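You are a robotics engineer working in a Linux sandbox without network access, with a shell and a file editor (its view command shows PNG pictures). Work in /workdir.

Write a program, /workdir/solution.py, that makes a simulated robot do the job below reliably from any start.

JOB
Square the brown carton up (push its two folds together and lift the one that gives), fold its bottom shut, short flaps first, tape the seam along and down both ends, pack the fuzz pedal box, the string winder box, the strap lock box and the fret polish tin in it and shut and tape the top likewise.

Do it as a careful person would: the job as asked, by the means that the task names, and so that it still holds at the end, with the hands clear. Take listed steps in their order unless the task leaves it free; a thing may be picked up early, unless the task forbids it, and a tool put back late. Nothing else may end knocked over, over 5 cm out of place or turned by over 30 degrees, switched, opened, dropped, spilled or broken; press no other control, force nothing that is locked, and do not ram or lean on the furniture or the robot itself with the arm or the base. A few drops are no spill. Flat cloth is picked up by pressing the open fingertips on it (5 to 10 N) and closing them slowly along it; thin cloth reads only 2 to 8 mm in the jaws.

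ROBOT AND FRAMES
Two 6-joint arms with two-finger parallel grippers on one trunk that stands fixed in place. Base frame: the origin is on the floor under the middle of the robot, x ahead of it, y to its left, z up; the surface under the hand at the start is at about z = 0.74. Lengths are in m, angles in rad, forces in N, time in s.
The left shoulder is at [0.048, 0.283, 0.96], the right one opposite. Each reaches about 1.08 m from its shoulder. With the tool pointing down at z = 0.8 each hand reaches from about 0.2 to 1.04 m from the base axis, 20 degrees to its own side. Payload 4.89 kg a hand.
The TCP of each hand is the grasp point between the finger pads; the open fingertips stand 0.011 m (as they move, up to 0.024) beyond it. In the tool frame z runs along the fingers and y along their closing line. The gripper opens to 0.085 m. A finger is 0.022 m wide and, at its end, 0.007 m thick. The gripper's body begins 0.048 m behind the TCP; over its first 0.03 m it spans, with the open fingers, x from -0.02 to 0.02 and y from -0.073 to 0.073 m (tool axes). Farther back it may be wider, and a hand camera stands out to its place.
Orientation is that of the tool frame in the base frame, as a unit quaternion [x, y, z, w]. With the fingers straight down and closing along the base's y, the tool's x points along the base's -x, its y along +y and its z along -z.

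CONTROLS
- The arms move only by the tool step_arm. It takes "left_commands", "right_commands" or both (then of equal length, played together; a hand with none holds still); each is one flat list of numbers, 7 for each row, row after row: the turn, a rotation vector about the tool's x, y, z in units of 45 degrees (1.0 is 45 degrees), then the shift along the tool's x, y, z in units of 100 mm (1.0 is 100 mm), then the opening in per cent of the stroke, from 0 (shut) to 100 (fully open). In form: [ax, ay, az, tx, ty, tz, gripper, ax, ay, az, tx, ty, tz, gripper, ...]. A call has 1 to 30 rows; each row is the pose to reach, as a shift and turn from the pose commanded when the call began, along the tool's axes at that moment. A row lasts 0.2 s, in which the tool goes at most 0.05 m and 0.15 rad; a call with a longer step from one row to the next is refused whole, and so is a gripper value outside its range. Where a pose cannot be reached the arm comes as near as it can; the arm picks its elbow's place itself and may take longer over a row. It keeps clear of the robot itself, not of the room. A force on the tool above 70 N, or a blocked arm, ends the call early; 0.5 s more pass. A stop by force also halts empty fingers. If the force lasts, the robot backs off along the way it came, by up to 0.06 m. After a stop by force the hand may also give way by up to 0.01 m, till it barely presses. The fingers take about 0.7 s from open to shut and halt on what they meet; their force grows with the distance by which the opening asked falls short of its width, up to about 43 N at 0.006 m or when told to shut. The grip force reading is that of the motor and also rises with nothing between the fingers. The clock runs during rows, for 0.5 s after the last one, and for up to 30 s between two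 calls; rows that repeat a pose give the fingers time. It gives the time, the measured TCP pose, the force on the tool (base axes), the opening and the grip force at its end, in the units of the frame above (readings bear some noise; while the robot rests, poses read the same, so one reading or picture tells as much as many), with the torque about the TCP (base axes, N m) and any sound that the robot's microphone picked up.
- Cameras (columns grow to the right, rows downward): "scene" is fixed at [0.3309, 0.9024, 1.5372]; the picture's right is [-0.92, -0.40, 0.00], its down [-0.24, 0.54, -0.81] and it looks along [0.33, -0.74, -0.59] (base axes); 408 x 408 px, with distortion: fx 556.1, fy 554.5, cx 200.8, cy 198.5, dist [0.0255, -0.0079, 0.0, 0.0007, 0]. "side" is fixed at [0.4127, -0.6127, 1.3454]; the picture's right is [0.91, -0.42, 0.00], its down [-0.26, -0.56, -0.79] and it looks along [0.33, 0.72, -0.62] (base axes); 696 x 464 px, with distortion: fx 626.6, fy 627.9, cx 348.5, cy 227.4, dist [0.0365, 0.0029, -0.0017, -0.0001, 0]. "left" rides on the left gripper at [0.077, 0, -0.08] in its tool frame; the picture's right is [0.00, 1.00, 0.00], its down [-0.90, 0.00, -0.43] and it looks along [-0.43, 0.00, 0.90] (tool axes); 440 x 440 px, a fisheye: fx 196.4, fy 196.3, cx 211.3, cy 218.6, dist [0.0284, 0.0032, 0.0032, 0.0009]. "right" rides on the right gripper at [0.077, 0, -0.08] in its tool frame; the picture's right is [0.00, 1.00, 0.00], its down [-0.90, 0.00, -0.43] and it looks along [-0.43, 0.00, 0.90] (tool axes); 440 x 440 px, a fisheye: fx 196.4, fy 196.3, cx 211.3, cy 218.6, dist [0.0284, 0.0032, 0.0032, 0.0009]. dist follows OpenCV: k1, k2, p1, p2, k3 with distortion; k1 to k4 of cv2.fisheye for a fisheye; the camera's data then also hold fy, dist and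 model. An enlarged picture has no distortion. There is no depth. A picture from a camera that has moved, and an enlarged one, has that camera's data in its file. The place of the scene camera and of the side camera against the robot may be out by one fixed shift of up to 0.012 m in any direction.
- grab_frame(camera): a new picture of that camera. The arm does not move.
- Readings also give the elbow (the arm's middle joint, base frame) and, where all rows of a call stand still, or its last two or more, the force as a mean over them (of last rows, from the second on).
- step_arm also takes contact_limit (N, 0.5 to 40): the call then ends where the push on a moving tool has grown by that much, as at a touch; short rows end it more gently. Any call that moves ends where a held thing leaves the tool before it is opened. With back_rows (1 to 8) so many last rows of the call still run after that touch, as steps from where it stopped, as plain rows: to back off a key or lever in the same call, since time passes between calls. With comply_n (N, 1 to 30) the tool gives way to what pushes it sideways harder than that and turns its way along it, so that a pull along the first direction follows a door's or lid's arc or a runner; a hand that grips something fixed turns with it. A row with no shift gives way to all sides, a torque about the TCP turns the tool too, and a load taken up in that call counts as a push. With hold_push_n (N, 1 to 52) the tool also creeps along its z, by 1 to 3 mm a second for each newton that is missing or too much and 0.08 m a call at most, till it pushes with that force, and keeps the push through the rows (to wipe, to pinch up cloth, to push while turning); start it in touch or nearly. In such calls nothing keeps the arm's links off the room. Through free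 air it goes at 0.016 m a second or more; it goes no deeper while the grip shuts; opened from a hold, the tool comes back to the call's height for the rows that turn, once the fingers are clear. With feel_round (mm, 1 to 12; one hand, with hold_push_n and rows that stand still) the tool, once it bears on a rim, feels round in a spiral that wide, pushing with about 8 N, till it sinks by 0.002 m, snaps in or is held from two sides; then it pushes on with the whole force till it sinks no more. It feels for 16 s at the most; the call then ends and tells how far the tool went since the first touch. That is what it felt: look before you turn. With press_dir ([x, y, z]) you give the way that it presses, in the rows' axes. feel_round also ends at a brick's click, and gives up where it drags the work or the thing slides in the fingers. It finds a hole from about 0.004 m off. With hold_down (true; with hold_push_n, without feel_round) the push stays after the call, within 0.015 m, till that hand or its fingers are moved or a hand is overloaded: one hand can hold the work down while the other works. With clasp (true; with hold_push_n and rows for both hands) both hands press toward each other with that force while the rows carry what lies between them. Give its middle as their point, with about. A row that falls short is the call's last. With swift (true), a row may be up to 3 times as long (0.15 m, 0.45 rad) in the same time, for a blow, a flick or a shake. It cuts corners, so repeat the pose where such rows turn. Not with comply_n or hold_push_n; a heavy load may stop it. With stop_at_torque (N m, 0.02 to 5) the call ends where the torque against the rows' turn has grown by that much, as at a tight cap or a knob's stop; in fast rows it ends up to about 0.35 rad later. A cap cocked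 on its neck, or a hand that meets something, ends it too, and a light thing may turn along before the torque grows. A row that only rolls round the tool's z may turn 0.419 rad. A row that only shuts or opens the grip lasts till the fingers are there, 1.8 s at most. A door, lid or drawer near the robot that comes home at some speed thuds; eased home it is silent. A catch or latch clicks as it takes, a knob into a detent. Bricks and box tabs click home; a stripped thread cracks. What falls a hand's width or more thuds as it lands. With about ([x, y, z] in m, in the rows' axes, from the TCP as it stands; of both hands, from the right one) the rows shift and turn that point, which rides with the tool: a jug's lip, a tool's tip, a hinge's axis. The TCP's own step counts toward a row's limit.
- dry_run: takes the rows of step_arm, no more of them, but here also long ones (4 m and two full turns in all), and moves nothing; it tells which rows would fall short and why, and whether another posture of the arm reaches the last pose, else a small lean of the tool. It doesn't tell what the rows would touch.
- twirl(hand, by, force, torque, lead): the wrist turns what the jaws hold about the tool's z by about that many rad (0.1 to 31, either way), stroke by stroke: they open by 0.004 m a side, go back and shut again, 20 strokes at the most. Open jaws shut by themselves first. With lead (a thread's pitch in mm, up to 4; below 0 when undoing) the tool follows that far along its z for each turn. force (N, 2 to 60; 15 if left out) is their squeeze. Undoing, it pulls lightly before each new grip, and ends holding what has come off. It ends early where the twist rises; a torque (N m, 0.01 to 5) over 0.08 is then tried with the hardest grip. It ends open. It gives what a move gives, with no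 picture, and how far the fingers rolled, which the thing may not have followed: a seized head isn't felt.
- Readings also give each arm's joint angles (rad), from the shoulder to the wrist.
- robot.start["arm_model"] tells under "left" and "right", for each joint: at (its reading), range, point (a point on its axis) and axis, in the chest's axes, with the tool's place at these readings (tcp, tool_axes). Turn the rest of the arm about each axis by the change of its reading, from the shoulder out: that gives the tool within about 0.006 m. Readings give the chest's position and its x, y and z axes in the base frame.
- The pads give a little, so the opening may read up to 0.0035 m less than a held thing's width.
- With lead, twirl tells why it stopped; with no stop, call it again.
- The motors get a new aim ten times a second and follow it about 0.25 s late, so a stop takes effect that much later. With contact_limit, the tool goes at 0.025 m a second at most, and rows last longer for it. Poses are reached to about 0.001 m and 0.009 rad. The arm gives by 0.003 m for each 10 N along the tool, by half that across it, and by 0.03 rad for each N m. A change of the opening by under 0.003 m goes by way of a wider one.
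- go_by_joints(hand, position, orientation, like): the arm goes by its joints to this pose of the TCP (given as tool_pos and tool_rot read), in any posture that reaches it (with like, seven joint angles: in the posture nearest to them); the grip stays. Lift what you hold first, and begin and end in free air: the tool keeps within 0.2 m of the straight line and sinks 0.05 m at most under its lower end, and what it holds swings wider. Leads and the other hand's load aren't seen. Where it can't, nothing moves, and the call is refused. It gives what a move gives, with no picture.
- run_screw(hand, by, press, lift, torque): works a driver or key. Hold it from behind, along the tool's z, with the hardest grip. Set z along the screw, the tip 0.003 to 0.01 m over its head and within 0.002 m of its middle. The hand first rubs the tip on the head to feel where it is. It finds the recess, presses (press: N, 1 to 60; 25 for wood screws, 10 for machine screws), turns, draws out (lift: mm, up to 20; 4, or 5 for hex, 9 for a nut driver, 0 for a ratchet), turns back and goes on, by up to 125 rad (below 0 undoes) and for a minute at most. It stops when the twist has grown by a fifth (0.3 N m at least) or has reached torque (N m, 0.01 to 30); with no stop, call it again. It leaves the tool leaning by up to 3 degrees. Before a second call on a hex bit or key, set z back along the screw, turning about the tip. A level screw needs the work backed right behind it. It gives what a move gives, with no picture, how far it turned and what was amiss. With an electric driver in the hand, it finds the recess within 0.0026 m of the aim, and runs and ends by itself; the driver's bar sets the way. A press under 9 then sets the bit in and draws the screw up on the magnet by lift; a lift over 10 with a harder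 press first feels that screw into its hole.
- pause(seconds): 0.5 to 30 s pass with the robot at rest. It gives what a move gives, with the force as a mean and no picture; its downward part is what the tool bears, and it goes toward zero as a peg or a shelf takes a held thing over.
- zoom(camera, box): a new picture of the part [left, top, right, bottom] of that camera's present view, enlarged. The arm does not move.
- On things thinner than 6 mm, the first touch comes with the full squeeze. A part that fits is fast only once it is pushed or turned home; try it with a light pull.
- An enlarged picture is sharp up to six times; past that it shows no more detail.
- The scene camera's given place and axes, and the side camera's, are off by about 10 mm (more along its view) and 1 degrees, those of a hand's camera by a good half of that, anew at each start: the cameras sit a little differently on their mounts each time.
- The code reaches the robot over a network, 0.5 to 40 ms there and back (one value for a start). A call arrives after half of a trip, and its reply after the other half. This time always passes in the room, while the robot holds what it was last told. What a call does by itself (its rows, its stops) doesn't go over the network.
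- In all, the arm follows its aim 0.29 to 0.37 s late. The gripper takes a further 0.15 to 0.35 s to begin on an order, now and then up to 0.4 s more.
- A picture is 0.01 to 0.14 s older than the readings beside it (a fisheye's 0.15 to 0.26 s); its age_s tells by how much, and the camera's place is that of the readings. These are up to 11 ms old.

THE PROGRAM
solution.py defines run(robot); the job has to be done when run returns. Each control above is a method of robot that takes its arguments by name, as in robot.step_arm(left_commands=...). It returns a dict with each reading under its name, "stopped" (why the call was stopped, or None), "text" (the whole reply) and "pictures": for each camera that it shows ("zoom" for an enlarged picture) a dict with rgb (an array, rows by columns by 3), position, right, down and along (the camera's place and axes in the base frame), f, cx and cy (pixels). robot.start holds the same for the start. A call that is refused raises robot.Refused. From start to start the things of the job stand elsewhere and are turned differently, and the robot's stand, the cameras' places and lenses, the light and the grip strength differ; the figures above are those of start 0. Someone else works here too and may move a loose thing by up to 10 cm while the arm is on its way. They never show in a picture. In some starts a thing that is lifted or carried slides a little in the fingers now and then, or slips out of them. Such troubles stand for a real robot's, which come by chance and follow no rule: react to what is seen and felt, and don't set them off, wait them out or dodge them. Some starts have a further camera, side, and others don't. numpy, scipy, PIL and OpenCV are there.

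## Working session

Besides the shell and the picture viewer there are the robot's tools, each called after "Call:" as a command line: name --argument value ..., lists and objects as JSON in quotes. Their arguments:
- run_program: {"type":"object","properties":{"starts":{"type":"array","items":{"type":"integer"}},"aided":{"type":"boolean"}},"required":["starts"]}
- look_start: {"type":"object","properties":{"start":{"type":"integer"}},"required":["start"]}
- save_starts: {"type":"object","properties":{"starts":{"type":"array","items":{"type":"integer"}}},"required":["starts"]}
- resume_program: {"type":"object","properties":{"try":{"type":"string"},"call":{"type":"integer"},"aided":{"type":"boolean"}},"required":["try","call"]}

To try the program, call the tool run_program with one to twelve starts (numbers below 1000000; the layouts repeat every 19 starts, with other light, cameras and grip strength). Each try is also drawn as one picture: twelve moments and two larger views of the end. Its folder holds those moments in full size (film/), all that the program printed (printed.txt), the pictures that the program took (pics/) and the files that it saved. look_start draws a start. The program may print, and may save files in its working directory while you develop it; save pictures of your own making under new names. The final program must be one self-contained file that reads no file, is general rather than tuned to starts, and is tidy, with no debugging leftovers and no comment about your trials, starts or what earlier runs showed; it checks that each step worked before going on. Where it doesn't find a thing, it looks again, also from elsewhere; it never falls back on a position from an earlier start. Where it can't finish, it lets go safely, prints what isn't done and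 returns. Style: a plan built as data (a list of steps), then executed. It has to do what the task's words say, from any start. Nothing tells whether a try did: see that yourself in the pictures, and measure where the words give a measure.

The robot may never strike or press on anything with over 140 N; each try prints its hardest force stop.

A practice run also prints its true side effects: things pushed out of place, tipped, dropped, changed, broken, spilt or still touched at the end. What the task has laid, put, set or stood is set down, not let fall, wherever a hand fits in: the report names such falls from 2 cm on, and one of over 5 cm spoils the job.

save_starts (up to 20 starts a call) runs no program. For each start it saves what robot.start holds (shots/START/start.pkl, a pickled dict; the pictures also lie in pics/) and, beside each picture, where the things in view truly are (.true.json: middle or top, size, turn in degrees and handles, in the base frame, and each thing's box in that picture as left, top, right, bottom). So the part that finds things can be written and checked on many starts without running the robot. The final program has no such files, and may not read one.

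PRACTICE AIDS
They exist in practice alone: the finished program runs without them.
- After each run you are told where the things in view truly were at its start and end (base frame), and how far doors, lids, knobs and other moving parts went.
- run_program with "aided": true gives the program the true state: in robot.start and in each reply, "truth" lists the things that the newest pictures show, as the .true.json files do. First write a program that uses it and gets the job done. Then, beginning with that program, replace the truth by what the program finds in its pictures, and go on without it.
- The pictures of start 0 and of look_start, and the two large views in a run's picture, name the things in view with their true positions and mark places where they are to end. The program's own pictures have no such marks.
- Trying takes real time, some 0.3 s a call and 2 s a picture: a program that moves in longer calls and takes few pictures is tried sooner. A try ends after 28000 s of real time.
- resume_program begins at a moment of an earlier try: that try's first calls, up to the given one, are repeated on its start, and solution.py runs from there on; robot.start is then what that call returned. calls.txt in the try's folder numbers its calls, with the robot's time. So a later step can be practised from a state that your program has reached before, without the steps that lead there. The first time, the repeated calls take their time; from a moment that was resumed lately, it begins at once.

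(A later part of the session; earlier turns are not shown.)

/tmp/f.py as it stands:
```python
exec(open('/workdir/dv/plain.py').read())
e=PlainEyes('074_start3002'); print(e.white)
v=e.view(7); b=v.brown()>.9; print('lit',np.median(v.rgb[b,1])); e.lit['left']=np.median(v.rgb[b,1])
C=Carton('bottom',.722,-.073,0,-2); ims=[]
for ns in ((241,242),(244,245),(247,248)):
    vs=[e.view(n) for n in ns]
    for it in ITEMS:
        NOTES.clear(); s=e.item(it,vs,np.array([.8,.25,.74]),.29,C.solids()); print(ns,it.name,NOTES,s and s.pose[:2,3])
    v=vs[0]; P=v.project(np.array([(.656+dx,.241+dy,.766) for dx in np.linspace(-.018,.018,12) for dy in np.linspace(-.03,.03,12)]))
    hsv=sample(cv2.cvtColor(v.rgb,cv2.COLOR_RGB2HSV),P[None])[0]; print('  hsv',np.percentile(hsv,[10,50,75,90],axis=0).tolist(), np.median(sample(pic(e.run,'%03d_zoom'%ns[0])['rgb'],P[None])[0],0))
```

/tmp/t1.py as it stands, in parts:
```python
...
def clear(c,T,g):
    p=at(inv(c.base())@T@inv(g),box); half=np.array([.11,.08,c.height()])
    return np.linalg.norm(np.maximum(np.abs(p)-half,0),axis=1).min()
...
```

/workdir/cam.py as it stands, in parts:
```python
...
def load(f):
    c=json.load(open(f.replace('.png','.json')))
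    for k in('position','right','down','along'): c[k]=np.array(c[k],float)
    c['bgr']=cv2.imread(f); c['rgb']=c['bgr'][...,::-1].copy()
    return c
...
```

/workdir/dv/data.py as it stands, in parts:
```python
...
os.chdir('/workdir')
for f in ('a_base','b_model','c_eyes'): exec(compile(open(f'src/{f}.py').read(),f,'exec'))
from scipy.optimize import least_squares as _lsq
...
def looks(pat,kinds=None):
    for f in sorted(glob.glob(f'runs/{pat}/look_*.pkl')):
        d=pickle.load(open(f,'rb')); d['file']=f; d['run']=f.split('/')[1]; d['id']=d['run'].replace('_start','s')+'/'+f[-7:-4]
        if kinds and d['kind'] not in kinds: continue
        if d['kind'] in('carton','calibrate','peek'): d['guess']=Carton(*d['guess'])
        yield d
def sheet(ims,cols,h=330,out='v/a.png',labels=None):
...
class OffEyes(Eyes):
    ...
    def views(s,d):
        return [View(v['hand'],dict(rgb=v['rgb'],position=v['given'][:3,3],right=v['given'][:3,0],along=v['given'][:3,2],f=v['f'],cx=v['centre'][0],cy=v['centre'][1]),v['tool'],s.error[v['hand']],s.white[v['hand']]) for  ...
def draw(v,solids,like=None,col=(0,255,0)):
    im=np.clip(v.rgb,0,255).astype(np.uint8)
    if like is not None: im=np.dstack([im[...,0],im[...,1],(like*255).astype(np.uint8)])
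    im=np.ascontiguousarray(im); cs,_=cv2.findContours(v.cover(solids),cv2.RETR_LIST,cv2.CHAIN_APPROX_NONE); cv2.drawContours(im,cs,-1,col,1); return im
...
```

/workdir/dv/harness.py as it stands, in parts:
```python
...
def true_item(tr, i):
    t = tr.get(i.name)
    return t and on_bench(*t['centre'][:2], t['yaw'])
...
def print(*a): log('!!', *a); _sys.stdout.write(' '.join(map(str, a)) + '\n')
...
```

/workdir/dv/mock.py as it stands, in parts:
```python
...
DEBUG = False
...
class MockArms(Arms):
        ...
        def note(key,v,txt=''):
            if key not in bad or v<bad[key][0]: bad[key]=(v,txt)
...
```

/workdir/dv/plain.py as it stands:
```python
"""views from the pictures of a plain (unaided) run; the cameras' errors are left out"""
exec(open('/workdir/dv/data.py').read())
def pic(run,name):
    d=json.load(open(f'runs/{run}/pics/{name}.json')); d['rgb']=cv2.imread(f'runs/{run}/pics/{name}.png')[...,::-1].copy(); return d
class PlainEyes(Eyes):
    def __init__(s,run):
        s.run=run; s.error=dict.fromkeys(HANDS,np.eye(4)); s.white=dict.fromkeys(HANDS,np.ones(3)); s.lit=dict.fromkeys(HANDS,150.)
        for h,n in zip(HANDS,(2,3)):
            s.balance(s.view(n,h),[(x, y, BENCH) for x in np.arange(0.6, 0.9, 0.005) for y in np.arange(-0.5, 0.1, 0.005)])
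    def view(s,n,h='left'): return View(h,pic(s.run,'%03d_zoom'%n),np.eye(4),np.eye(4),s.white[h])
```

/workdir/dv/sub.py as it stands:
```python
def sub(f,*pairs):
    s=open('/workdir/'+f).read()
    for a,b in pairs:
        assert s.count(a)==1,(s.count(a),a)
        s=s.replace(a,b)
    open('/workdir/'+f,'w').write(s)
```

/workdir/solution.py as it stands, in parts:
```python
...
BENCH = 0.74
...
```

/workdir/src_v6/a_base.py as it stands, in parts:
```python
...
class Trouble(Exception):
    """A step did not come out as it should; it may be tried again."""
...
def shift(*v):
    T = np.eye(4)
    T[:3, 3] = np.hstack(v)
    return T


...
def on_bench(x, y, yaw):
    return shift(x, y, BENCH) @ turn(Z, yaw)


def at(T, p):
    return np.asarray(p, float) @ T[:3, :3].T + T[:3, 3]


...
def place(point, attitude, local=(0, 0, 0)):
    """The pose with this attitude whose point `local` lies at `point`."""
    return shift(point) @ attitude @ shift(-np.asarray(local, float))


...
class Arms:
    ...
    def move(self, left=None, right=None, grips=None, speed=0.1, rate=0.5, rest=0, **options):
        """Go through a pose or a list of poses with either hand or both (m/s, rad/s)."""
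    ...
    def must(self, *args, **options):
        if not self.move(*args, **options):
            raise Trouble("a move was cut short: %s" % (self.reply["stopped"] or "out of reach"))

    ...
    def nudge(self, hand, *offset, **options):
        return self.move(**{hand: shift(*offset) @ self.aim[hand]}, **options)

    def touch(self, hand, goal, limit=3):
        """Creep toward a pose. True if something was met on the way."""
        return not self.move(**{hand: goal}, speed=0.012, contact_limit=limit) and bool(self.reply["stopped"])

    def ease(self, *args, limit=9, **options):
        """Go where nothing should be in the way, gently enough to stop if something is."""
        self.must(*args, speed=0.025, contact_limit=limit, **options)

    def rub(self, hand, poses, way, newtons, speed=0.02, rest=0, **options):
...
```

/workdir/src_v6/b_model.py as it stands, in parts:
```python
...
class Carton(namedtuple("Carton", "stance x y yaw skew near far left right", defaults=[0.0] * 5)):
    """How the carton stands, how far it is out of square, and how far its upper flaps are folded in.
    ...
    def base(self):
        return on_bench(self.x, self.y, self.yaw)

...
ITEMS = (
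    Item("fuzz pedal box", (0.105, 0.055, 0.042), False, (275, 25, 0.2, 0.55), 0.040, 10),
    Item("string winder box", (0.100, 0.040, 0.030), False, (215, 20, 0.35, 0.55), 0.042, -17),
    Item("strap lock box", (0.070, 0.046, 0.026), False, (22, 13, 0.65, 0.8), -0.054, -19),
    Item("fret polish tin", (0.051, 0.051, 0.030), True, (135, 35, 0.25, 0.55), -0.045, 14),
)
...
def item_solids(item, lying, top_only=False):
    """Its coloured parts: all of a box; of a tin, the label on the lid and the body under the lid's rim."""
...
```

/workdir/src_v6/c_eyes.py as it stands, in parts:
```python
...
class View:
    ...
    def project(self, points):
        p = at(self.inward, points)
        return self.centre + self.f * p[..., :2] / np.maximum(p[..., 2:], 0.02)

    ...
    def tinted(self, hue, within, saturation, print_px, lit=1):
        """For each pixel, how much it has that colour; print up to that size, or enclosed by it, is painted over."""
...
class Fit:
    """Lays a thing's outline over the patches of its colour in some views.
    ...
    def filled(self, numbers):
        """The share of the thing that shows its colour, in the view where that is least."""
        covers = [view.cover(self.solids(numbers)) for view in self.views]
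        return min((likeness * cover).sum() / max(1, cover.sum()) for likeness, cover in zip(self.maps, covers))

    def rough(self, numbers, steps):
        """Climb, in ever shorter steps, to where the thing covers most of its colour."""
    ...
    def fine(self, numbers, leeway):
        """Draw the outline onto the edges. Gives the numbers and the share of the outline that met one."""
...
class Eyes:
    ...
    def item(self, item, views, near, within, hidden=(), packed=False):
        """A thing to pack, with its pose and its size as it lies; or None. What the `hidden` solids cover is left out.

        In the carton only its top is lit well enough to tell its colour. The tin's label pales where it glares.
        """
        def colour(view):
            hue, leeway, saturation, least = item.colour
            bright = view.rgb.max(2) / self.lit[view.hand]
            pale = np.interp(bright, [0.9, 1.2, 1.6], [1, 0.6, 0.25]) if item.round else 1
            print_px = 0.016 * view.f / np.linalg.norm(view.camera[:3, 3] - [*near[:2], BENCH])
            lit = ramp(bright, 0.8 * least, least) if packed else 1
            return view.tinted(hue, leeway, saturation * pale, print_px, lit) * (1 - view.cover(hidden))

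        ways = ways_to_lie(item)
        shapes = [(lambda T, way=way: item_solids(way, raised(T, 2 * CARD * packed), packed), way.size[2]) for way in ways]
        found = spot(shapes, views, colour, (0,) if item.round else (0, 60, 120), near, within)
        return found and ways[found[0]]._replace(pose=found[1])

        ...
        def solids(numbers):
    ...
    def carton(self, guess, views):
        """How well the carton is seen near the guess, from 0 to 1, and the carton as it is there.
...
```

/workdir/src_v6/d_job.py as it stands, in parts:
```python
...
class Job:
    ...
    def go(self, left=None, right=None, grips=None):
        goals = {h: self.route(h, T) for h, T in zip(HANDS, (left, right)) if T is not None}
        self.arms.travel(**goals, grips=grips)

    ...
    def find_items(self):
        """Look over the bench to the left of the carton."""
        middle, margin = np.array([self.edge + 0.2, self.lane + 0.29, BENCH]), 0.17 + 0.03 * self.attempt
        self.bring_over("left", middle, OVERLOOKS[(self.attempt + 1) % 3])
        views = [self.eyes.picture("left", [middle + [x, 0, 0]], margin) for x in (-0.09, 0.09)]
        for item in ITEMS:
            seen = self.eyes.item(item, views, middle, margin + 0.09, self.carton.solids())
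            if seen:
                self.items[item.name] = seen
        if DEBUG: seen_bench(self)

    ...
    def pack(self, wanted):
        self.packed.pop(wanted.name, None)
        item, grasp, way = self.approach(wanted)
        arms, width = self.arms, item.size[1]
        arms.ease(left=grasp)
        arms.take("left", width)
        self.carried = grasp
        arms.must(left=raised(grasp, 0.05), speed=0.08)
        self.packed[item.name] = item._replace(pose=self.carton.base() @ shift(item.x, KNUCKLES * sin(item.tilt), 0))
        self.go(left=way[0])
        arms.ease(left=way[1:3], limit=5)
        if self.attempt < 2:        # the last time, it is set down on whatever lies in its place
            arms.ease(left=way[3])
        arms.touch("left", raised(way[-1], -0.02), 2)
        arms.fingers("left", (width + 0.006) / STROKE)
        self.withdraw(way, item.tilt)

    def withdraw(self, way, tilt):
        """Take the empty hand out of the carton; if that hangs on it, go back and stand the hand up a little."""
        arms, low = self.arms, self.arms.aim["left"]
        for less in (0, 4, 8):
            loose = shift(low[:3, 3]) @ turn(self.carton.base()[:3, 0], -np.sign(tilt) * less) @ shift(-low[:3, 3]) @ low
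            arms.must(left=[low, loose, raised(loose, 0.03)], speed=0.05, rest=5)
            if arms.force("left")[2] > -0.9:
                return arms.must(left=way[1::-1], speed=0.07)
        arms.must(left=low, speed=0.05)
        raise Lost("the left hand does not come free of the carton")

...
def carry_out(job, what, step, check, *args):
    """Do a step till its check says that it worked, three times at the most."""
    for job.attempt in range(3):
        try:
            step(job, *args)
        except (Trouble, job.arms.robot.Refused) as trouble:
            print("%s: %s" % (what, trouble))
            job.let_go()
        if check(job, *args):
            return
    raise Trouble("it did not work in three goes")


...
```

```bash
cd /workdir && cat > /tmp/reg.py <<'EOF'
exec(open('/workdir/dv/data.py').read())
import itertools
n=0
d=next(looks('073_start1250',['inside'])); print({k:(type(v).__name__) for k,v in d.items()})
d=next(looks('073_start1250',['item'])); print({k:(type(v).__name__) for k,v in d.items()})
d=list(looks('073_start1250',['bench']))[-1]; print({k:(type(v).__name__) for k,v in d.items()})
EOF
python3 /tmp/reg.py; grep -n "def seen_item" -A14 dv/harness.py; grep -n "def seen_bench" -A16 dv/harness.py; grep -n "def true_item" -A8 dv/harness.py; ls dv /tmp/*.py
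```

```text
{'guess': 'ndarray', 'item': 'tuple', 'kind': 'str', 'truth': 'dict', 'views': 'list', 'mount': 'dict', 'error': 'dict', 'white': 'dict', 'lit': 'dict', 'carton': 'tuple', 'file': 'str', 'run': 'str', 'id': 'str'}
{'guess': 'ndarray', 'item': 'tuple', 'kind': 'str', 'truth': 'dict', 'views': 'list', 'mount': 'dict', 'error': 'dict', 'white': 'dict', 'lit': 'dict', 'carton': 'tuple', 'file': 'str', 'run': 'str', 'id': 'str'}
{'kind': 'str', 'truth': 'dict', 'views': 'list', 'mount': 'dict', 'error': 'dict', 'white': 'dict', 'lit': 'dict', 'carton': 'tuple', 'file': 'str', 'run': 'str', 'id': 'str'}
100:def seen_item(job, i, T, kind='item'):
101-    tr = keep(job, kind, guess=job.items[i.name].pose, item=i); t = tr.get(i.name)
102-    log('   SEEN', kind, i.name[:6], 'ON SIDE' if T and T.size[1] < T.size[2] else '', dT(T and T.pose, true_item(tr, i), 180), f"z{t['centre'][2]} t{t['tilt']}" if t else '')
103-_carry_out = carry_out
104-def carry_out(job, *entry):
105-    k = _PLAN.index(entry); spy = job.arms.robot
106-    log(f'== {k} {entry[0]} ({_time.time()-T0:.0f} s)')
107-    _carry_out(job, *entry)
108-    if k in PEEK:
109-        t = job.carton.wall('near')[:3, 3]
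110-        job.go(right=job.eyes.facing(t, t + [-0.2, -0.06, 0.17])); job.eyes.picture('right', [t], 0.14); keep(job, 'peek', guess=job.carton); job.go(right=job.lookout('right'))
111-    d = {a: b for a, b in job.__dict__.items() if a not in ('arms', 'eyes', 'views') and not isinstance(b, View)}
112-    d['carton'] = tuple(d['carton']); d.update({k: {n: tuple(i) for n, i in d[k].items()} for k in ('items', 'packed')})
113-    _pk.dump(dict(job=d, arms={a: getattr(job.arms, a) for a in ('aim', 'grip', 'holding')}, eyes={a: b for a, b in job.eyes.__dict__.items() if a != 'arms'}, n=spy.n, step=k + 1), open(f'state_{k+1:02d}.pkl', 'wb'))
114-_run, _Job, _PLAN, T0 = run, Job, list(PLAN), _time.time()
96:def seen_bench(job):
97-    job.arms.robot.truths.append(job.arms.robot.start.get('truth')); tr = keep(job, 'bench')
98-    log('   SEEN bench', job.edge, job.carton and fc(job.carton), 'gun', dT(job.gun, true_gun(tr)), *[i.name[:5] + dT(job.items.get(i.name) and job.items[i.name].pose, true_item(tr, i), 180) for i in ITEMS])
99-def seen_gun(job, G): log('   SEEN gun', dT(G, true_gun(keep(job, 'gun', guess=job.gun))))
100-def seen_item(job, i, T, kind='item'):
101-    tr = keep(job, kind, guess=job.items[i.name].pose, item=i); t = tr.get(i.name)
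102-    log('   SEEN', kind, i.name[:6], 'ON SIDE' if T and T.size[1] < T.size[2] else '', dT(T and T.pose, true_item(tr, i), 180), f"z{t['centre'][2]} t{t['tilt']}" if t else '')
103-_carry_out = carry_out
104-def carry_out(job, *entry):
105-    k = _PLAN.index(entry); spy = job.arms.robot
106-    log(f'== {k} {entry[0]} ({_time.time()-T0:.0f} s)')
107-    _carry_out(job, *entry)
108-    if k in PEEK:
109-        t = job.carton.wall('near')[:3, 3]
110-        job.go(right=job.eyes.facing(t, t + [-0.2, -0.06, 0.17])); job.eyes.picture('right', [t], 0.14); keep(job, 'peek', guess=job.carton); job.go(right=job.lookout('right'))
111-    d = {a: b for a, b in job.__dict__.items() if a not in ('arms', 'eyes', 'views') and not isinstance(b, View)}
112-    d['carton'] = tuple(d['carton']); d.update({k: {n: tuple(i) for n, i in d[k].items()} for k in ('items', 'packed')})
70:def true_item(tr, i):
71-    t = tr.get(i.name)
72-    return t and on_bench(*t['centre'][:2], t['yaw'])
73-def note(*a): log('     ', *a)
74-def print(*a): log('!!', *a); _sys.stdout.write(' '.join(map(str, a)) + '\n')
75-_picture = Eyes.picture
76-_views = []
77-def _spy_picture(s, hand, *a):
78-    zoom = []; robot = s.arms.robot; f = robot.zoom
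/tmp/b.py
/tmp/c.py
/tmp/cmp.py
/tmp/cmpr.py
/tmp/cmq.py
/tmp/cmqr.py
/tmp/e.py
/tmp/e1.py
/tmp/e2.py
/tmp/e3.py
/tmp/ex.py
/tmp/f.py
/tmp/fl.py
/tmp/l.py
/tmp/p.py
/tmp/q.py
/tmp/r.py
/tmp/reg.py
/tmp/st.py
/tmp/t.py
/tmp/t1.py
/tmp/t2.py
/tmp/t3.py
/tmp/w.py
/tmp/w2.py
/tmp/w3.py
/tmp/x.py
/tmp/x1.py
/tmp/x2.py

dv:
cal.pkl
cal_046_start15.pkl
cal_046_start17.pkl
cal_046_start7.pkl
corner.py
data.py
gain.py
harness.py
mock.py
moved.py
peek.py
plain.py
sub.py
sum
x1.py
x10.py
x11.py
x12.py
x13.py
x14.py
x15.py
x16.py
x17.py
x18.py
x19.py
x2.py
x20.py
x3.py
x4.py
x5.py
x6.py
x7.py
x8.py
x9.py
```

```bash
cd /workdir && cat > /tmp/ed.py <<'EOF'
exec(open('/workdir/dv/sub.py').read())
sub('src/c_eyes.py',
 ("In the carton only its top is lit well enough to tell its colour. The tin's label pales where it glares.",
  "In the carton only its top is lit well enough to tell its colour. Colours pale in glare, the tin's label most."),
 ("[1, 0.6, 0.25]) if item.round else 1", "[1, 0.6, 0.25] if item.round else [1, 0.9, 0.72])"))
sub('src/d_job.py',
 ("""        self.go(left=way[0])
        arms.ease(left=way[1:3], limit=5)
        if self.attempt < 2:        # the last time, it is set down on whatever lies in its place
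            arms.ease(left=way[3])
        arms.touch(""",
  """        self.go(left=way[0])
        way = self.lower(way)
        arms.touch("""),
 ("""    def withdraw(self, way, tilt):""",
  """    def lower(self, way):
        \"\"\"Bring a thing down to just over its place and give the way taken, a little aside if the knuckles catch on a flap.

        From the third go on, it may come to rest on whatever lies in its place.
        \"\"\"
        arms = self.arms
        for aside in (0, 0.003, -0.003):
            tried = [shift(aside * self.carton.base()[:3, 1]) @ T for T in way]
            if arms.glide(left=tried[1:3], limit=5) and (self.attempt == 2 or arms.glide(left=tried[3])):
                return tried
            arms.nudge("left", 0, 0, 0.025, speed=0.05)
        raise Trouble("the way down into the carton is blocked")

    def withdraw(self, way, tilt):"""),
 ("""three times at the most.\"\"\"
    for job.attempt in range(3):""", """four times at the most; the fourth go is like the third.\"\"\"
    for job.attempt in (0, 1, 2, 2):"""),
 ("in three goes", "in four goes"))
sub('src/a_base.py',
 ("""    def ease(self, *args, limit=9, **options):
        \"\"\"Go where nothing should be in the way, gently enough to stop if something is.\"\"\"
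        self.must(*args, speed=0.025, contact_limit=limit, **options)
""",
  """    def glide(self, *args, limit=9, **options):
        \"\"\"Go gently enough to stop if something is in the way. True if nothing was.\"\"\"
        return self.move(*args, speed=0.025, contact_limit=limit, **options)

    def ease(self, *args, **options):
        \"\"\"Glide where nothing should be in the way.\"\"\"
        if not self.glide(*args, **options):
            raise Trouble("a gentle move was cut short: %s" % (self.reply["stopped"] or "out of reach"))
"""))
EOF
python3 /tmp/ed.py && diff -r src_v6 src | grep -v pycache; grep -n "ease(" src/d_job.py; python3 /tmp/f.py 2>&1 | grep -v hsv | cut -c1-120
cat > /tmp/reg.py <<'EOF'
import sys
src=sys.argv[1]
exec(open('/workdir/dv/data.py').read().replace("f'src/{f}.py'","f'%s/{f}.py'"%src))
out={}
for pat in ('069_*','073_*'):
  for d in looks(pat,['item','inside']):
    it=[i for i in ITEMS if i.name==d['item'][0]][0]
    if it.round: continue
    if it.name!='strap lock box' and hash(d['id'][-1])%1: continue
    e=OffEyes(d); V=e.views(d)[-1:]; C=Carton(*d['carton']); T=true_item(d['truth'],it); NOTES.clear()
    if d['kind']=='inside': s=e.item(it,V,at(C.base(),[it.x/2,0,0]),.12,packed=True)
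    else: s=e.item(it,V,d['guess'][:3,3],.15,C.solids())
    err=None if (s is None or T is None) else float(np.linalg.norm((s.pose-T)[:2,3])*1000)
    out[d['id']]=(d['kind'],it.name[:5],float(NOTES[-1].split()[1]),err,s and s.size[1]<s.size[2])
pickle.dump(out,open('/tmp/reg_%s.pkl'%src,'wb'))
EOF
(timeout 400 python3 /tmp/reg.py src_v6 & timeout 400 python3 /tmp/reg.py src; wait); python3 - <<'EOF'
import pickle,numpy as np
a=pickle.load(open('/tmp/reg_src_v6.pkl','rb')); b=pickle.load(open('/tmp/reg_src.pkl','rb'))
for kind in ('item','inside'):
  for n in ('fuzz ','strin','strap'):
    K=[k for k in a if a[k][:2]==(kind,n)]
    for nm,r in (('old',a),('new',b)):
        s=np.array([r[k][2] for k in K]); e=np.array([r[k][3] for k in K if r[k][3] is not None])
        print(kind,n,nm,len(K),'found',(s>.45).sum(),'score p10 %.2f med %.2f'%tuple(np.percentile(s,[10,50])),'err med %.1f max %.1f'%(np.median(e),e.max()))
for k in a:
    if (a[k][2]>.45)!=(b[k][2]>.45) or abs((a[k][3] or 0)-(b[k][3] or 0))>1.5 or a[k][4]!=b[k][4]: print(k,a[k],b[k])
EOF
```

```text
diff -r src_v6/a_base.py src/a_base.py
275,277c275,282
<     def ease(self, *args, limit=9, **options):
<         """Go where nothing should be in the way, gently enough to stop if something is."""
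<         self.must(*args, speed=0.025, contact_limit=limit, **options)
---
>     def glide(self, *args, limit=9, **options):
>         """Go gently enough to stop if something is in the way. True if nothing was."""
>         return self.move(*args, speed=0.025, contact_limit=limit, **options)
> 
>     def ease(self, *args, **options):
>         """Glide where nothing should be in the way."""
>         if not self.glide(*args, **options):
>             raise Trouble("a gentle move was cut short: %s" % (self.reply["stopped"] or "out of reach"))
diff -r src_v6/c_eyes.py src/c_eyes.py
292c292
<         In the carton only its top is lit well enough to tell its colour. The tin's label pales where it glares.
---
>         In the carton only its top is lit well enough to tell its colour. Colours pale in glare, the tin's label most.
297c297
<             pale = np.interp(bright, [0.9, 1.2, 1.6], [1, 0.6, 0.25]) if item.round else 1
---
>             pale = np.interp(bright, [0.9, 1.2, 1.6], [1, 0.6, 0.25] if item.round else [1, 0.9, 0.72])
diff -r src_v6/d_job.py src/d_job.py
577,579c577
<         arms.ease(left=way[1:3], limit=5)
<         if self.attempt < 2:        # the last time, it is set down on whatever lies in its place
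<             arms.ease(left=way[3])
---
>         way = self.lower(way)
583a582,594
>     def lower(self, way):
>         """Bring a thing down to just over its place and give the way taken, a little aside if the knuckles catch on a flap.
> 
>         From the third go on, it may come to rest on whatever lies in its place.
>         """
>         arms = self.arms
>         for aside in (0, 0.003, -0.003):
>             tried = [shift(aside * self.carton.base()[:3, 1]) @ T for T in way]
>             if arms.glide(left=tried[1:3], limit=5) and (self.attempt == 2 or arms.glide(left=tried[3])):
>                 return tried
>             arms.nudge("left", 0, 0, 0.025, speed=0.05)
>         raise Trouble("the way down into the carton is blocked")
> 
709,710c720,721
<     """Do a step till its check says that it worked, three times at the most."""
<     for job.attempt in range(3):
---
>     """Do a step till its check says that it worked, four times at the most; the fourth go is like the third."""
>     for job.attempt in (0, 1, 2, 2):
718c729
<     raise Trouble("it did not work in three goes")
---
>     raise Trouble("it did not work in four goes")
162:            self.arms.ease(left=sweep[1:] + sweep[:1])
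164:        self.arms.ease(left, right, rest=2)
222:        arms.ease(**wide)
240:            pinch = inv(c.base()) @ c.crease("right") @ turn(Y, -c.right) @ place(
245:        arms.ease(right=way[0])
271:        crease, first = self.carton.crease(name), min(getattr(self.carton, name), 2) if by_edge else -20
336:        arms.ease(right=grasp)
355:        arms.ease(left=lefts[0])
362:        arms.ease(right=rights[1])
571:        arms.ease(left=grasp)
632:        arms.ease(left=way[3:5], rest=2)
{'left': array([1.01 , 0.955, 0.895]), 'right': array([1.057, 0.982, 0.911])}
lit 170.16452
(241, 242) fuzz pedal box ['spot 0.79 0 (0.79,0.48)'] [0.676 0.146]
(241, 242) string winder box ['spot 0.78 0 (0.78,0.51)'] [0.9   0.189]
(241, 242) strap lock box ['spot 0.66 0 (0.66,0.26)'] [0.655 0.241]
(241, 242) fret polish tin ['spot 0.73 0 (0.73)'] [0.796 0.196]
(244, 245) fuzz pedal box ['spot 0.66 0 (0.66,0.61)'] [0.676 0.145]
(244, 245) string winder box ['spot 0.73 0 (0.73,0.65)'] [0.9   0.188]
(244, 245) strap lock box ['spot 0.34 0 (0.34,0.28)'] None
(244, 245) fret polish tin ['spot 0.64 0 (0.64)'] [0.799 0.19 ]
(247, 248) fuzz pedal box ['spot 0.64 0 (0.64,0.51)'] [0.677 0.147]
(247, 248) string winder box ['spot 0.77 0 (0.77,0.54)'] [0.9  0.19]
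(247, 248) strap lock box ['spot 0.45 0 (0.45,0.30)'] None
(247, 248) fret polish tin ['spot 0.72 0 (0.72)'] [0.801 0.194]
item fuzz  old 51 found 51 score p10 0.73 med 0.86 err med 0.8 max 2.0
item fuzz  new 51 found 51 score p10 0.73 med 0.87 err med 0.8 max 2.0
item strin old 52 found 49 score p10 0.63 med 0.89 err med 0.8 max 16.4
item strin new 52 found 49 score p10 0.63 med 0.89 err med 0.8 max 16.4
item strap old 55 found 55 score p10 0.68 med 0.84 err med 1.0 max 2.3
item strap new 55 found 55 score p10 0.69 med 0.88 err med 1.0 max 2.4
inside fuzz  old 53 found 47 score p10 0.12 med 0.89 err med 0.8 max 2.1
inside fuzz  new 53 found 47 score p10 0.12 med 0.89 err med 0.8 max 2.1
inside strin old 26 found 23 score p10 0.41 med 0.96 err med 0.9 max 2.2
inside strin new 26 found 23 score p10 0.41 med 0.96 err med 0.9 max 2.2
inside strap old 55 found 46 score p10 0.00 med 0.83 err med 1.1 max 2.1
inside strap new 55 found 46 score p10 0.00 med 0.83 err med 1.1 max 2.1
```

```bash
cd /workdir && cat > /tmp/g.py <<'EOF'
exec(open('/workdir/dv/plain.py').read())
e=PlainEyes('074_start3002'); e.lit['left']=170.
it=ITEMS[2]; ims=[]
for n in (241,244,247):
    v=e.view(n); raw=pic(e.run,'%03d_zoom'%n)['rgb']
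    bright=v.rgb.max(2)/170; pale=np.interp(bright,[0.9,1.2,1.6],[1,0.9,0.72])
    px=0.016*v.f/np.linalg.norm(v.camera[:3,3]-[.8,.25,.74])
    L=v.tinted(22,13,.65*pale,px)
    c=v.project(np.array([.655,.241,.76])).astype(int); sl=np.s_[max(0,c[1]-55):c[1]+55,max(0,c[0]-55):c[0]+55]
    h,s,_=np.moveaxis(cv2.cvtColor(v.rgb,cv2.COLOR_RGB2HSV),2,0)
    ims+= [raw[sl],(L[sl]*255).astype(np.uint8),(np.clip(s[sl],0,1)*255).astype(np.uint8),np.clip(h[sl]*5,0,255).astype(np.uint8)]
    m=(s[sl]>.4); print(n,c,np.percentile(s[sl][m],[25,50,75]),np.percentile(h[sl][m],[25,50,75]),np.percentile(bright[sl][m],[25,50,75]),np.median(raw[sl][m],0))
sheet(ims,4,260)
EOF
python3 /tmp/g.py
```

```text
241 [250 214] [0.539 0.573 0.589] [26.361 26.742 26.945] [1.368 1.388 1.398] [239. 154.  89.]
244 [332 190] [0.437 0.497 0.554] [27.145 28.704 30.131] [0.973 1.43  1.467] [248. 167. 102.]
247 [227  84] [0.49  0.57  0.596] [25.485 26.048 26.58 ] [1.337 1.422 1.436] [244. 154.  89.]
```

View /workdir/v/a.png

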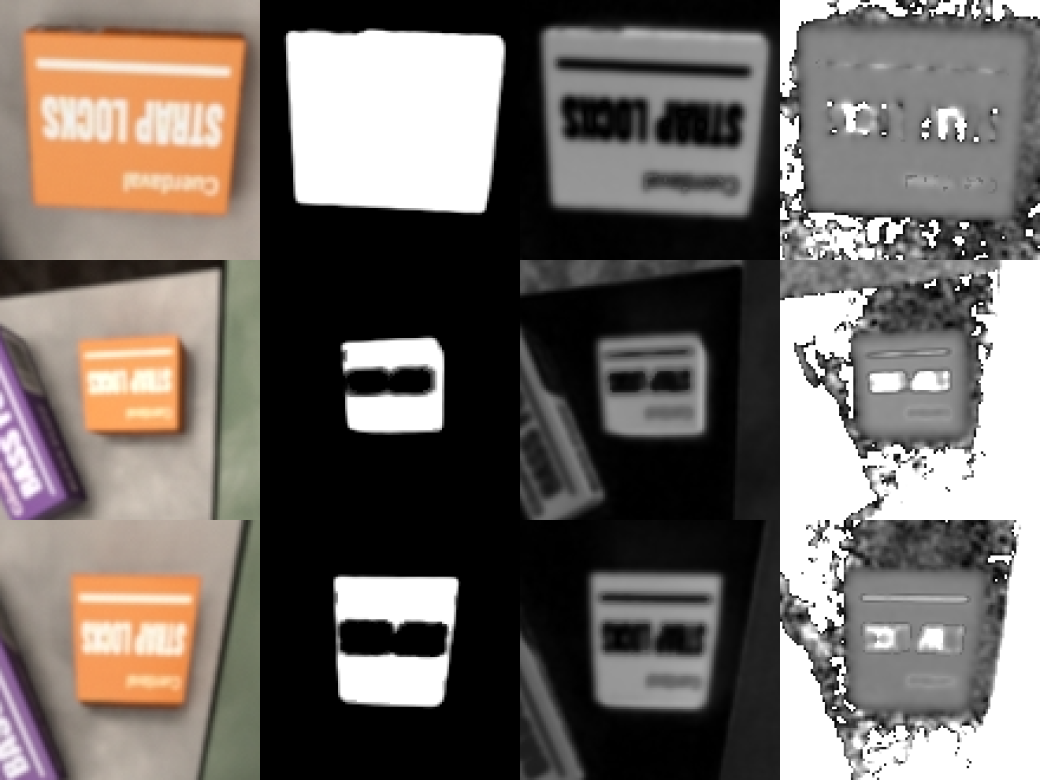

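```bash
cd /workdir && cp /tmp/reg_src.pkl /tmp/reg_prev.pkl && rm -rf src_t && cp -r src src_t && sed -i 's/print_px = 0.016 \*/print_px = 0.021 */' src/c_eyes.py && sed -i 's/    if it.round: continue//' /tmp/reg.py && python3 /tmp/f.py 2>&1 | grep -v hsv | cut -c1-120; (timeout 500 python3 /tmp/reg.py src_t & timeout 500 python3 /tmp/reg.py src; wait); python3 - <<'EOF'
import pickle,numpy as np
a=pickle.load(open('/tmp/reg_src_t.pkl','rb')); b=pickle.load(open('/tmp/reg_src.pkl','rb'))
for kind in ('item','inside'):
  for n in ('fuzz ','strin','strap','fret '):
    K=[k for k in a if a[k][:2]==(kind,n)]
    for nm,r in (('old',a),('new',b)):
        s=np.array([r[k][2] for k in K]); e=np.array([r[k][3] for k in K if r[k][3] is not None])
        print(kind,n,nm,len(K),'found',(s>.45).sum(),'score p10 %.2f med %.2f'%tuple(np.percentile(s,[10,50])),'err med %.1f max %.1f'%(np.median(e),e.max()))
for k in a:
    if (a[k][2]>.45)!=(b[k][2]>.45) or abs((a[k][3] or 0)-(b[k][3] or 0))>1.5 or a[k][4]!=b[k][4]: print(k,a[k],b[k])
EOF
```

```text
{'left': array([1.01 , 0.955, 0.895]), 'right': array([1.057, 0.982, 0.911])}
lit 170.16452
(241, 242) fuzz pedal box ['spot 0.79 0 (0.79,0.49)'] [0.676 0.146]
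(241, 242) string winder box ['spot 0.78 0 (0.78,0.52)'] [0.9   0.189]
(241, 242) strap lock box ['spot 0.66 0 (0.66,0.26)'] [0.655 0.241]
(241, 242) fret polish tin ['spot 0.72 0 (0.72)'] [0.796 0.196]
(244, 245) fuzz pedal box ['spot 0.63 0 (0.63,0.65)'] [0.675 0.145]
(244, 245) string winder box ['spot 0.73 0 (0.73,0.68)'] [0.9   0.188]
(244, 245) strap lock box ['spot 0.35 0 (0.35,0.24)'] None
(244, 245) fret polish tin ['spot 0.64 0 (0.64)'] [0.799 0.19 ]
(247, 248) fuzz pedal box ['spot 0.64 0 (0.64,0.51)'] [0.677 0.147]
(247, 248) string winder box ['spot 0.77 0 (0.77,0.54)'] [0.9  0.19]
(247, 248) strap lock box ['spot 0.45 0 (0.45,0.30)'] None
(247, 248) fret polish tin ['spot 0.72 0 (0.72)'] [0.801 0.194]
item fuzz  old 51 found 51 score p10 0.73 med 0.87 err med 0.8 max 2.0
item fuzz  new 51 found 51 score p10 0.73 med 0.87 err med 0.8 max 2.0
item strin old 52 found 49 score p10 0.63 med 0.89 err med 0.8 max 16.4
item strin new 52 found 49 score p10 0.63 med 0.89 err med 0.8 max 16.4
item strap old 55 found 55 score p10 0.69 med 0.88 err med 1.0 max 2.4
item strap new 55 found 55 score p10 0.69 med 0.88 err med 1.0 max 2.4
item fret  old 60 found 46 score p10 0.33 med 0.61 err med 1.1 max 2.8
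item fret  new 60 found 48 score p10 0.35 med 0.63 err med 1.2 max 2.8
inside fuzz  old 53 found 47 score p10 0.12 med 0.89 err med 0.8 max 2.1
inside fuzz  new 53 found 47 score p10 0.12 med 0.90 err med 0.8 max 2.1
inside strin old 26 found 23 score p10 0.41 med 0.96 err med 0.9 max 2.2
inside strin new 26 found 23 score p10 0.41 med 0.96 err med 0.9 max 2.2
inside strap old 55 found 46 score p10 0.00 med 0.83 err med 1.1 max 2.1
inside strap new 55 found 46 score p10 0.00 med 0.84 err med 1.1 max 2.1
inside fret  old 35 found 23 score p10 0.00 med 0.75 err med 0.7 max 1.8
inside fret  new 35 found 23 score p10 0.00 med 0.75 err med 0.7 max 1.8
069s570/270 ('item', 'fret ', 0.42, None, None) ('item', 'fret ', 0.49, 1.5756890680482818, False)
069s583/284 ('item', 'fret ', 0.42, None, None) ('item', 'fret ', 0.46, 1.6805658509216743, False)
073s1249/277 ('item', 'fret ', 0.45, 1.4798346777240354, False) ('item', 'fret ', 0.41, None, None)
```

```bash
cd /workdir && cat > /tmp/g.py <<'EOF'
exec(open('/workdir/dv/plain.py').read())
e=PlainEyes('074_start3002'); e.lit['left']=170.
it=ITEMS[2]; ims=[]
for n in (241,244,247):
    v=e.view(n); raw=pic(e.run,'%03d_zoom'%n)['rgb']
    bright=v.rgb.max(2)/170; pale=np.interp(bright,[0.9,1.2,1.6],[1,0.9,0.72])
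    c=v.project(np.array([.655,.241,.76])).astype(int); sl=np.s_[max(0,c[1]-55):c[1]+55,max(0,c[0]-55):c[0]+55]
    for pr in (.016,.021,.027):
        px=pr*v.f/np.linalg.norm(v.camera[:3,3]-[.8,.25,.74])
        L=v.tinted(22,13,.65*pale,px)
        fit=Fit(lambda nb: item_solids(it,on_bench(*nb)),[v],[L])
        _,nb=max((fit.rough([.655,.241,y],[.016,.016,16]) for y in (0,60,120)),key=lambda t:t[0]); nb,share=fit.fine(nb,[.01,.01,10])
        print(n,pr,'px %.1f'%px,nb,'share %.2f filled %.2f'%(share,fit.filled(nb)), v.camera[:3,3])
        ims.append(draw(v,fit.solids(nb),L)[sl])
sheet(ims,3,260)
EOF
python3 /tmp/g.py
```

```text
241 0.016 px 12.6 [ 0.655  0.241 87.779] share 0.71 filled 0.92 [0.61  0.269 1.061]
241 0.021 px 16.5 [ 0.655  0.241 87.759] share 0.71 filled 0.92 [0.61  0.269 1.061]
241 0.027 px 21.2 [ 0.655  0.241 87.759] share 0.71 filled 0.92 [0.61  0.269 1.061]
244 0.016 px 6.5 [ 0.652  0.234 86.931] share 0.64 filled 0.59 [0.73  0.367 1.12 ]
244 0.021 px 8.6 [ 0.652  0.234 86.943] share 0.64 filled 0.60 [0.73  0.367 1.12 ]
244 0.027 px 11.0 [ 0.652  0.234 86.936] share 0.64 filled 0.64 [0.73  0.367 1.12 ]
247 0.016 px 5.9 [ 0.654  0.241 87.404] share 0.67 filled 0.66 [0.71  0.248 1.001]
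247 0.021 px 7.8 [ 0.654  0.241 87.408] share 0.70 filled 0.66 [0.71  0.248 1.001]
247 0.027 px 10.0 [ 0.654  0.241 87.392] share 0.74 filled 0.67 [0.71  0.248 1.001]
```

View /workdir/v/a.png

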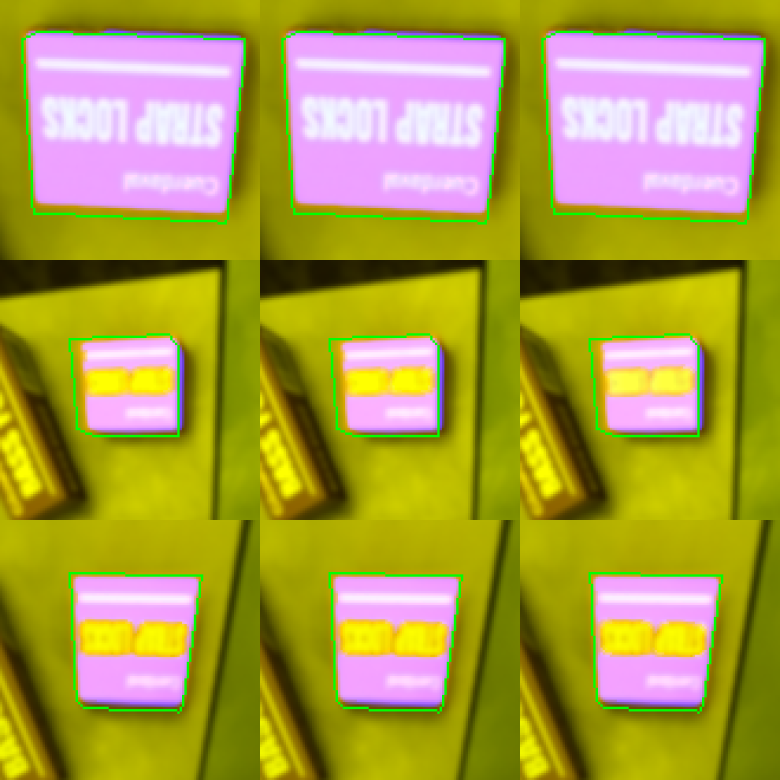

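```bash
cd /workdir && cat > /tmp/ed.py <<'EOF'
exec(open('/workdir/dv/sub.py').read())
sub('src/c_eyes.py',("print_px = 0.021 *","print_px = 0.016 *"))
sub('src/d_job.py',
 ('''        """Look over the bench to the left of the carton."""
        middle, margin = np.array([self.edge + 0.2, self.lane + 0.29, BENCH]), 0.17 + 0.03 * self.attempt
''','''        """Look over the bench to the left of the carton; on a further go, from elsewhere and farther round."""
        middle = np.array([self.edge + 0.2, self.lane + 0.29, BENCH])
        parts = product((-0.09, 0.09), (-0.07, 0.07) if self.attempt else (0,))
'''),
 ('''[middle + [x, 0, 0]], margin) for x in (-0.09, 0.09)]''','''[middle + [x, y, 0]], 0.17) for x, y in parts]'''),
 ('''views, middle, margin + 0.09, self''','''views, middle, 0.26 + 0.03 * self.attempt, self'''),
 ('''        """Bring a thing down to just over its place and give the way taken, a little aside if the knuckles catch on a flap.

        From the third go on, it may come to rest on whatever lies in its place.
''','''        """Bring a thing down to just over its place, a little aside if the hand catches; gives the way taken.

        From the third go on, the thing may come to rest on whatever lies in its place.
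'''))
EOF
python3 /tmp/ed.py && rm -rf src_t && ./mk && timeout 300 python3 dv/mock.py all 2>&1 | tail -25 | cut -c1-200; ./mk final && cp solution.py final_v7.py && rm -rf src_v7 && cp -r src src_v7 && grep -c "DEBUG\|note(" solution.py; python3 -c "import ast;ast.parse(open('solution.py').read())"; wc -l solution.py; diff final_v6.py final_v7.py
```

```text
   only partly in view strap lock box 0.875
calls 294 pics 68 time 1022.6000000000004
0
1597 solution.py
275,277c275,282
<     def ease(self, *args, limit=9, **options):
<         """Go where nothing should be in the way, gently enough to stop if something is."""
<         self.must(*args, speed=0.025, contact_limit=limit, **options)
---
>     def glide(self, *args, limit=9, **options):
>         """Go gently enough to stop if something is in the way. True if nothing was."""
>         return self.move(*args, speed=0.025, contact_limit=limit, **options)
> 
>     def ease(self, *args, **options):
>         """Glide where nothing should be in the way."""
>         if not self.glide(*args, **options):
>             raise Trouble("a gentle move was cut short: %s" % (self.reply["stopped"] or "out of reach"))
794c799
<         In the carton only its top is lit well enough to tell its colour. The tin's label pales where it glares.
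---
>         In the carton only its top is lit well enough to tell its colour. Colours pale in glare, the tin's label most.
799c804
<             pale = np.interp(bright, [0.9, 1.2, 1.6], [1, 0.6, 0.25]) if item.round else 1
---
>             pale = np.interp(bright, [0.9, 1.2, 1.6], [1, 0.6, 0.25] if item.round else [1, 0.9, 0.72])
1361,1362c1366,1368
<         """Look over the bench to the left of the carton."""
<         middle, margin = np.array([self.edge + 0.2, self.lane + 0.29, BENCH]), 0.17 + 0.03 * self.attempt
---
>         """Look over the bench to the left of the carton; on a further go, from elsewhere and farther round."""
>         middle = np.array([self.edge + 0.2, self.lane + 0.29, BENCH])
>         parts = product((-0.09, 0.09), (-0.07, 0.07) if self.attempt else (0,))
1364c1370
<         views = [self.eyes.picture("left", [middle + [x, 0, 0]], margin) for x in (-0.09, 0.09)]
---
>         views = [self.eyes.picture("left", [middle + [x, y, 0]], 0.17) for x, y in parts]
1366c1372
<             seen = self.eyes.item(item, views, middle, margin + 0.09, self.carton.solids())
---
>             seen = self.eyes.item(item, views, middle, 0.26 + 0.03 * self.attempt, self.carton.solids())
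1423,1425c1429
<         arms.ease(left=way[1:3], limit=5)
<         if self.attempt < 2:        # the last time, it is set down on whatever lies in its place
<             arms.ease(left=way[3])
---
>         way = self.lower(way)
1429a1434,1446
>     def lower(self, way):
>         """Bring a thing down to just over its place, a little aside if the hand catches; gives the way taken.
> 
>         From the third go on, the thing may come to rest on whatever lies in its place.
>         """
>         arms = self.arms
>         for aside in (0, 0.003, -0.003):
>             tried = [shift(aside * self.carton.base()[:3, 1]) @ T for T in way]
>             if arms.glide(left=tried[1:3], limit=5) and (self.attempt == 2 or arms.glide(left=tried[3])):
>                 return tried
>             arms.nudge("left", 0, 0, 0.025, speed=0.05)
>         raise Trouble("the way down into the carton is blocked")
> 
1554,1555c1571,1572
<     """Do a step till its check says that it worked, three times at the most."""
<     for job.attempt in range(3):
---
>     """Do a step till its check says that it worked, four times at the most; the fourth go is like the third."""
>     for job.attempt in (0, 1, 2, 2):
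1563c1580
<     raise Trouble("it did not work in three goes")
---
>     raise Trouble("it did not work in four goes")
```

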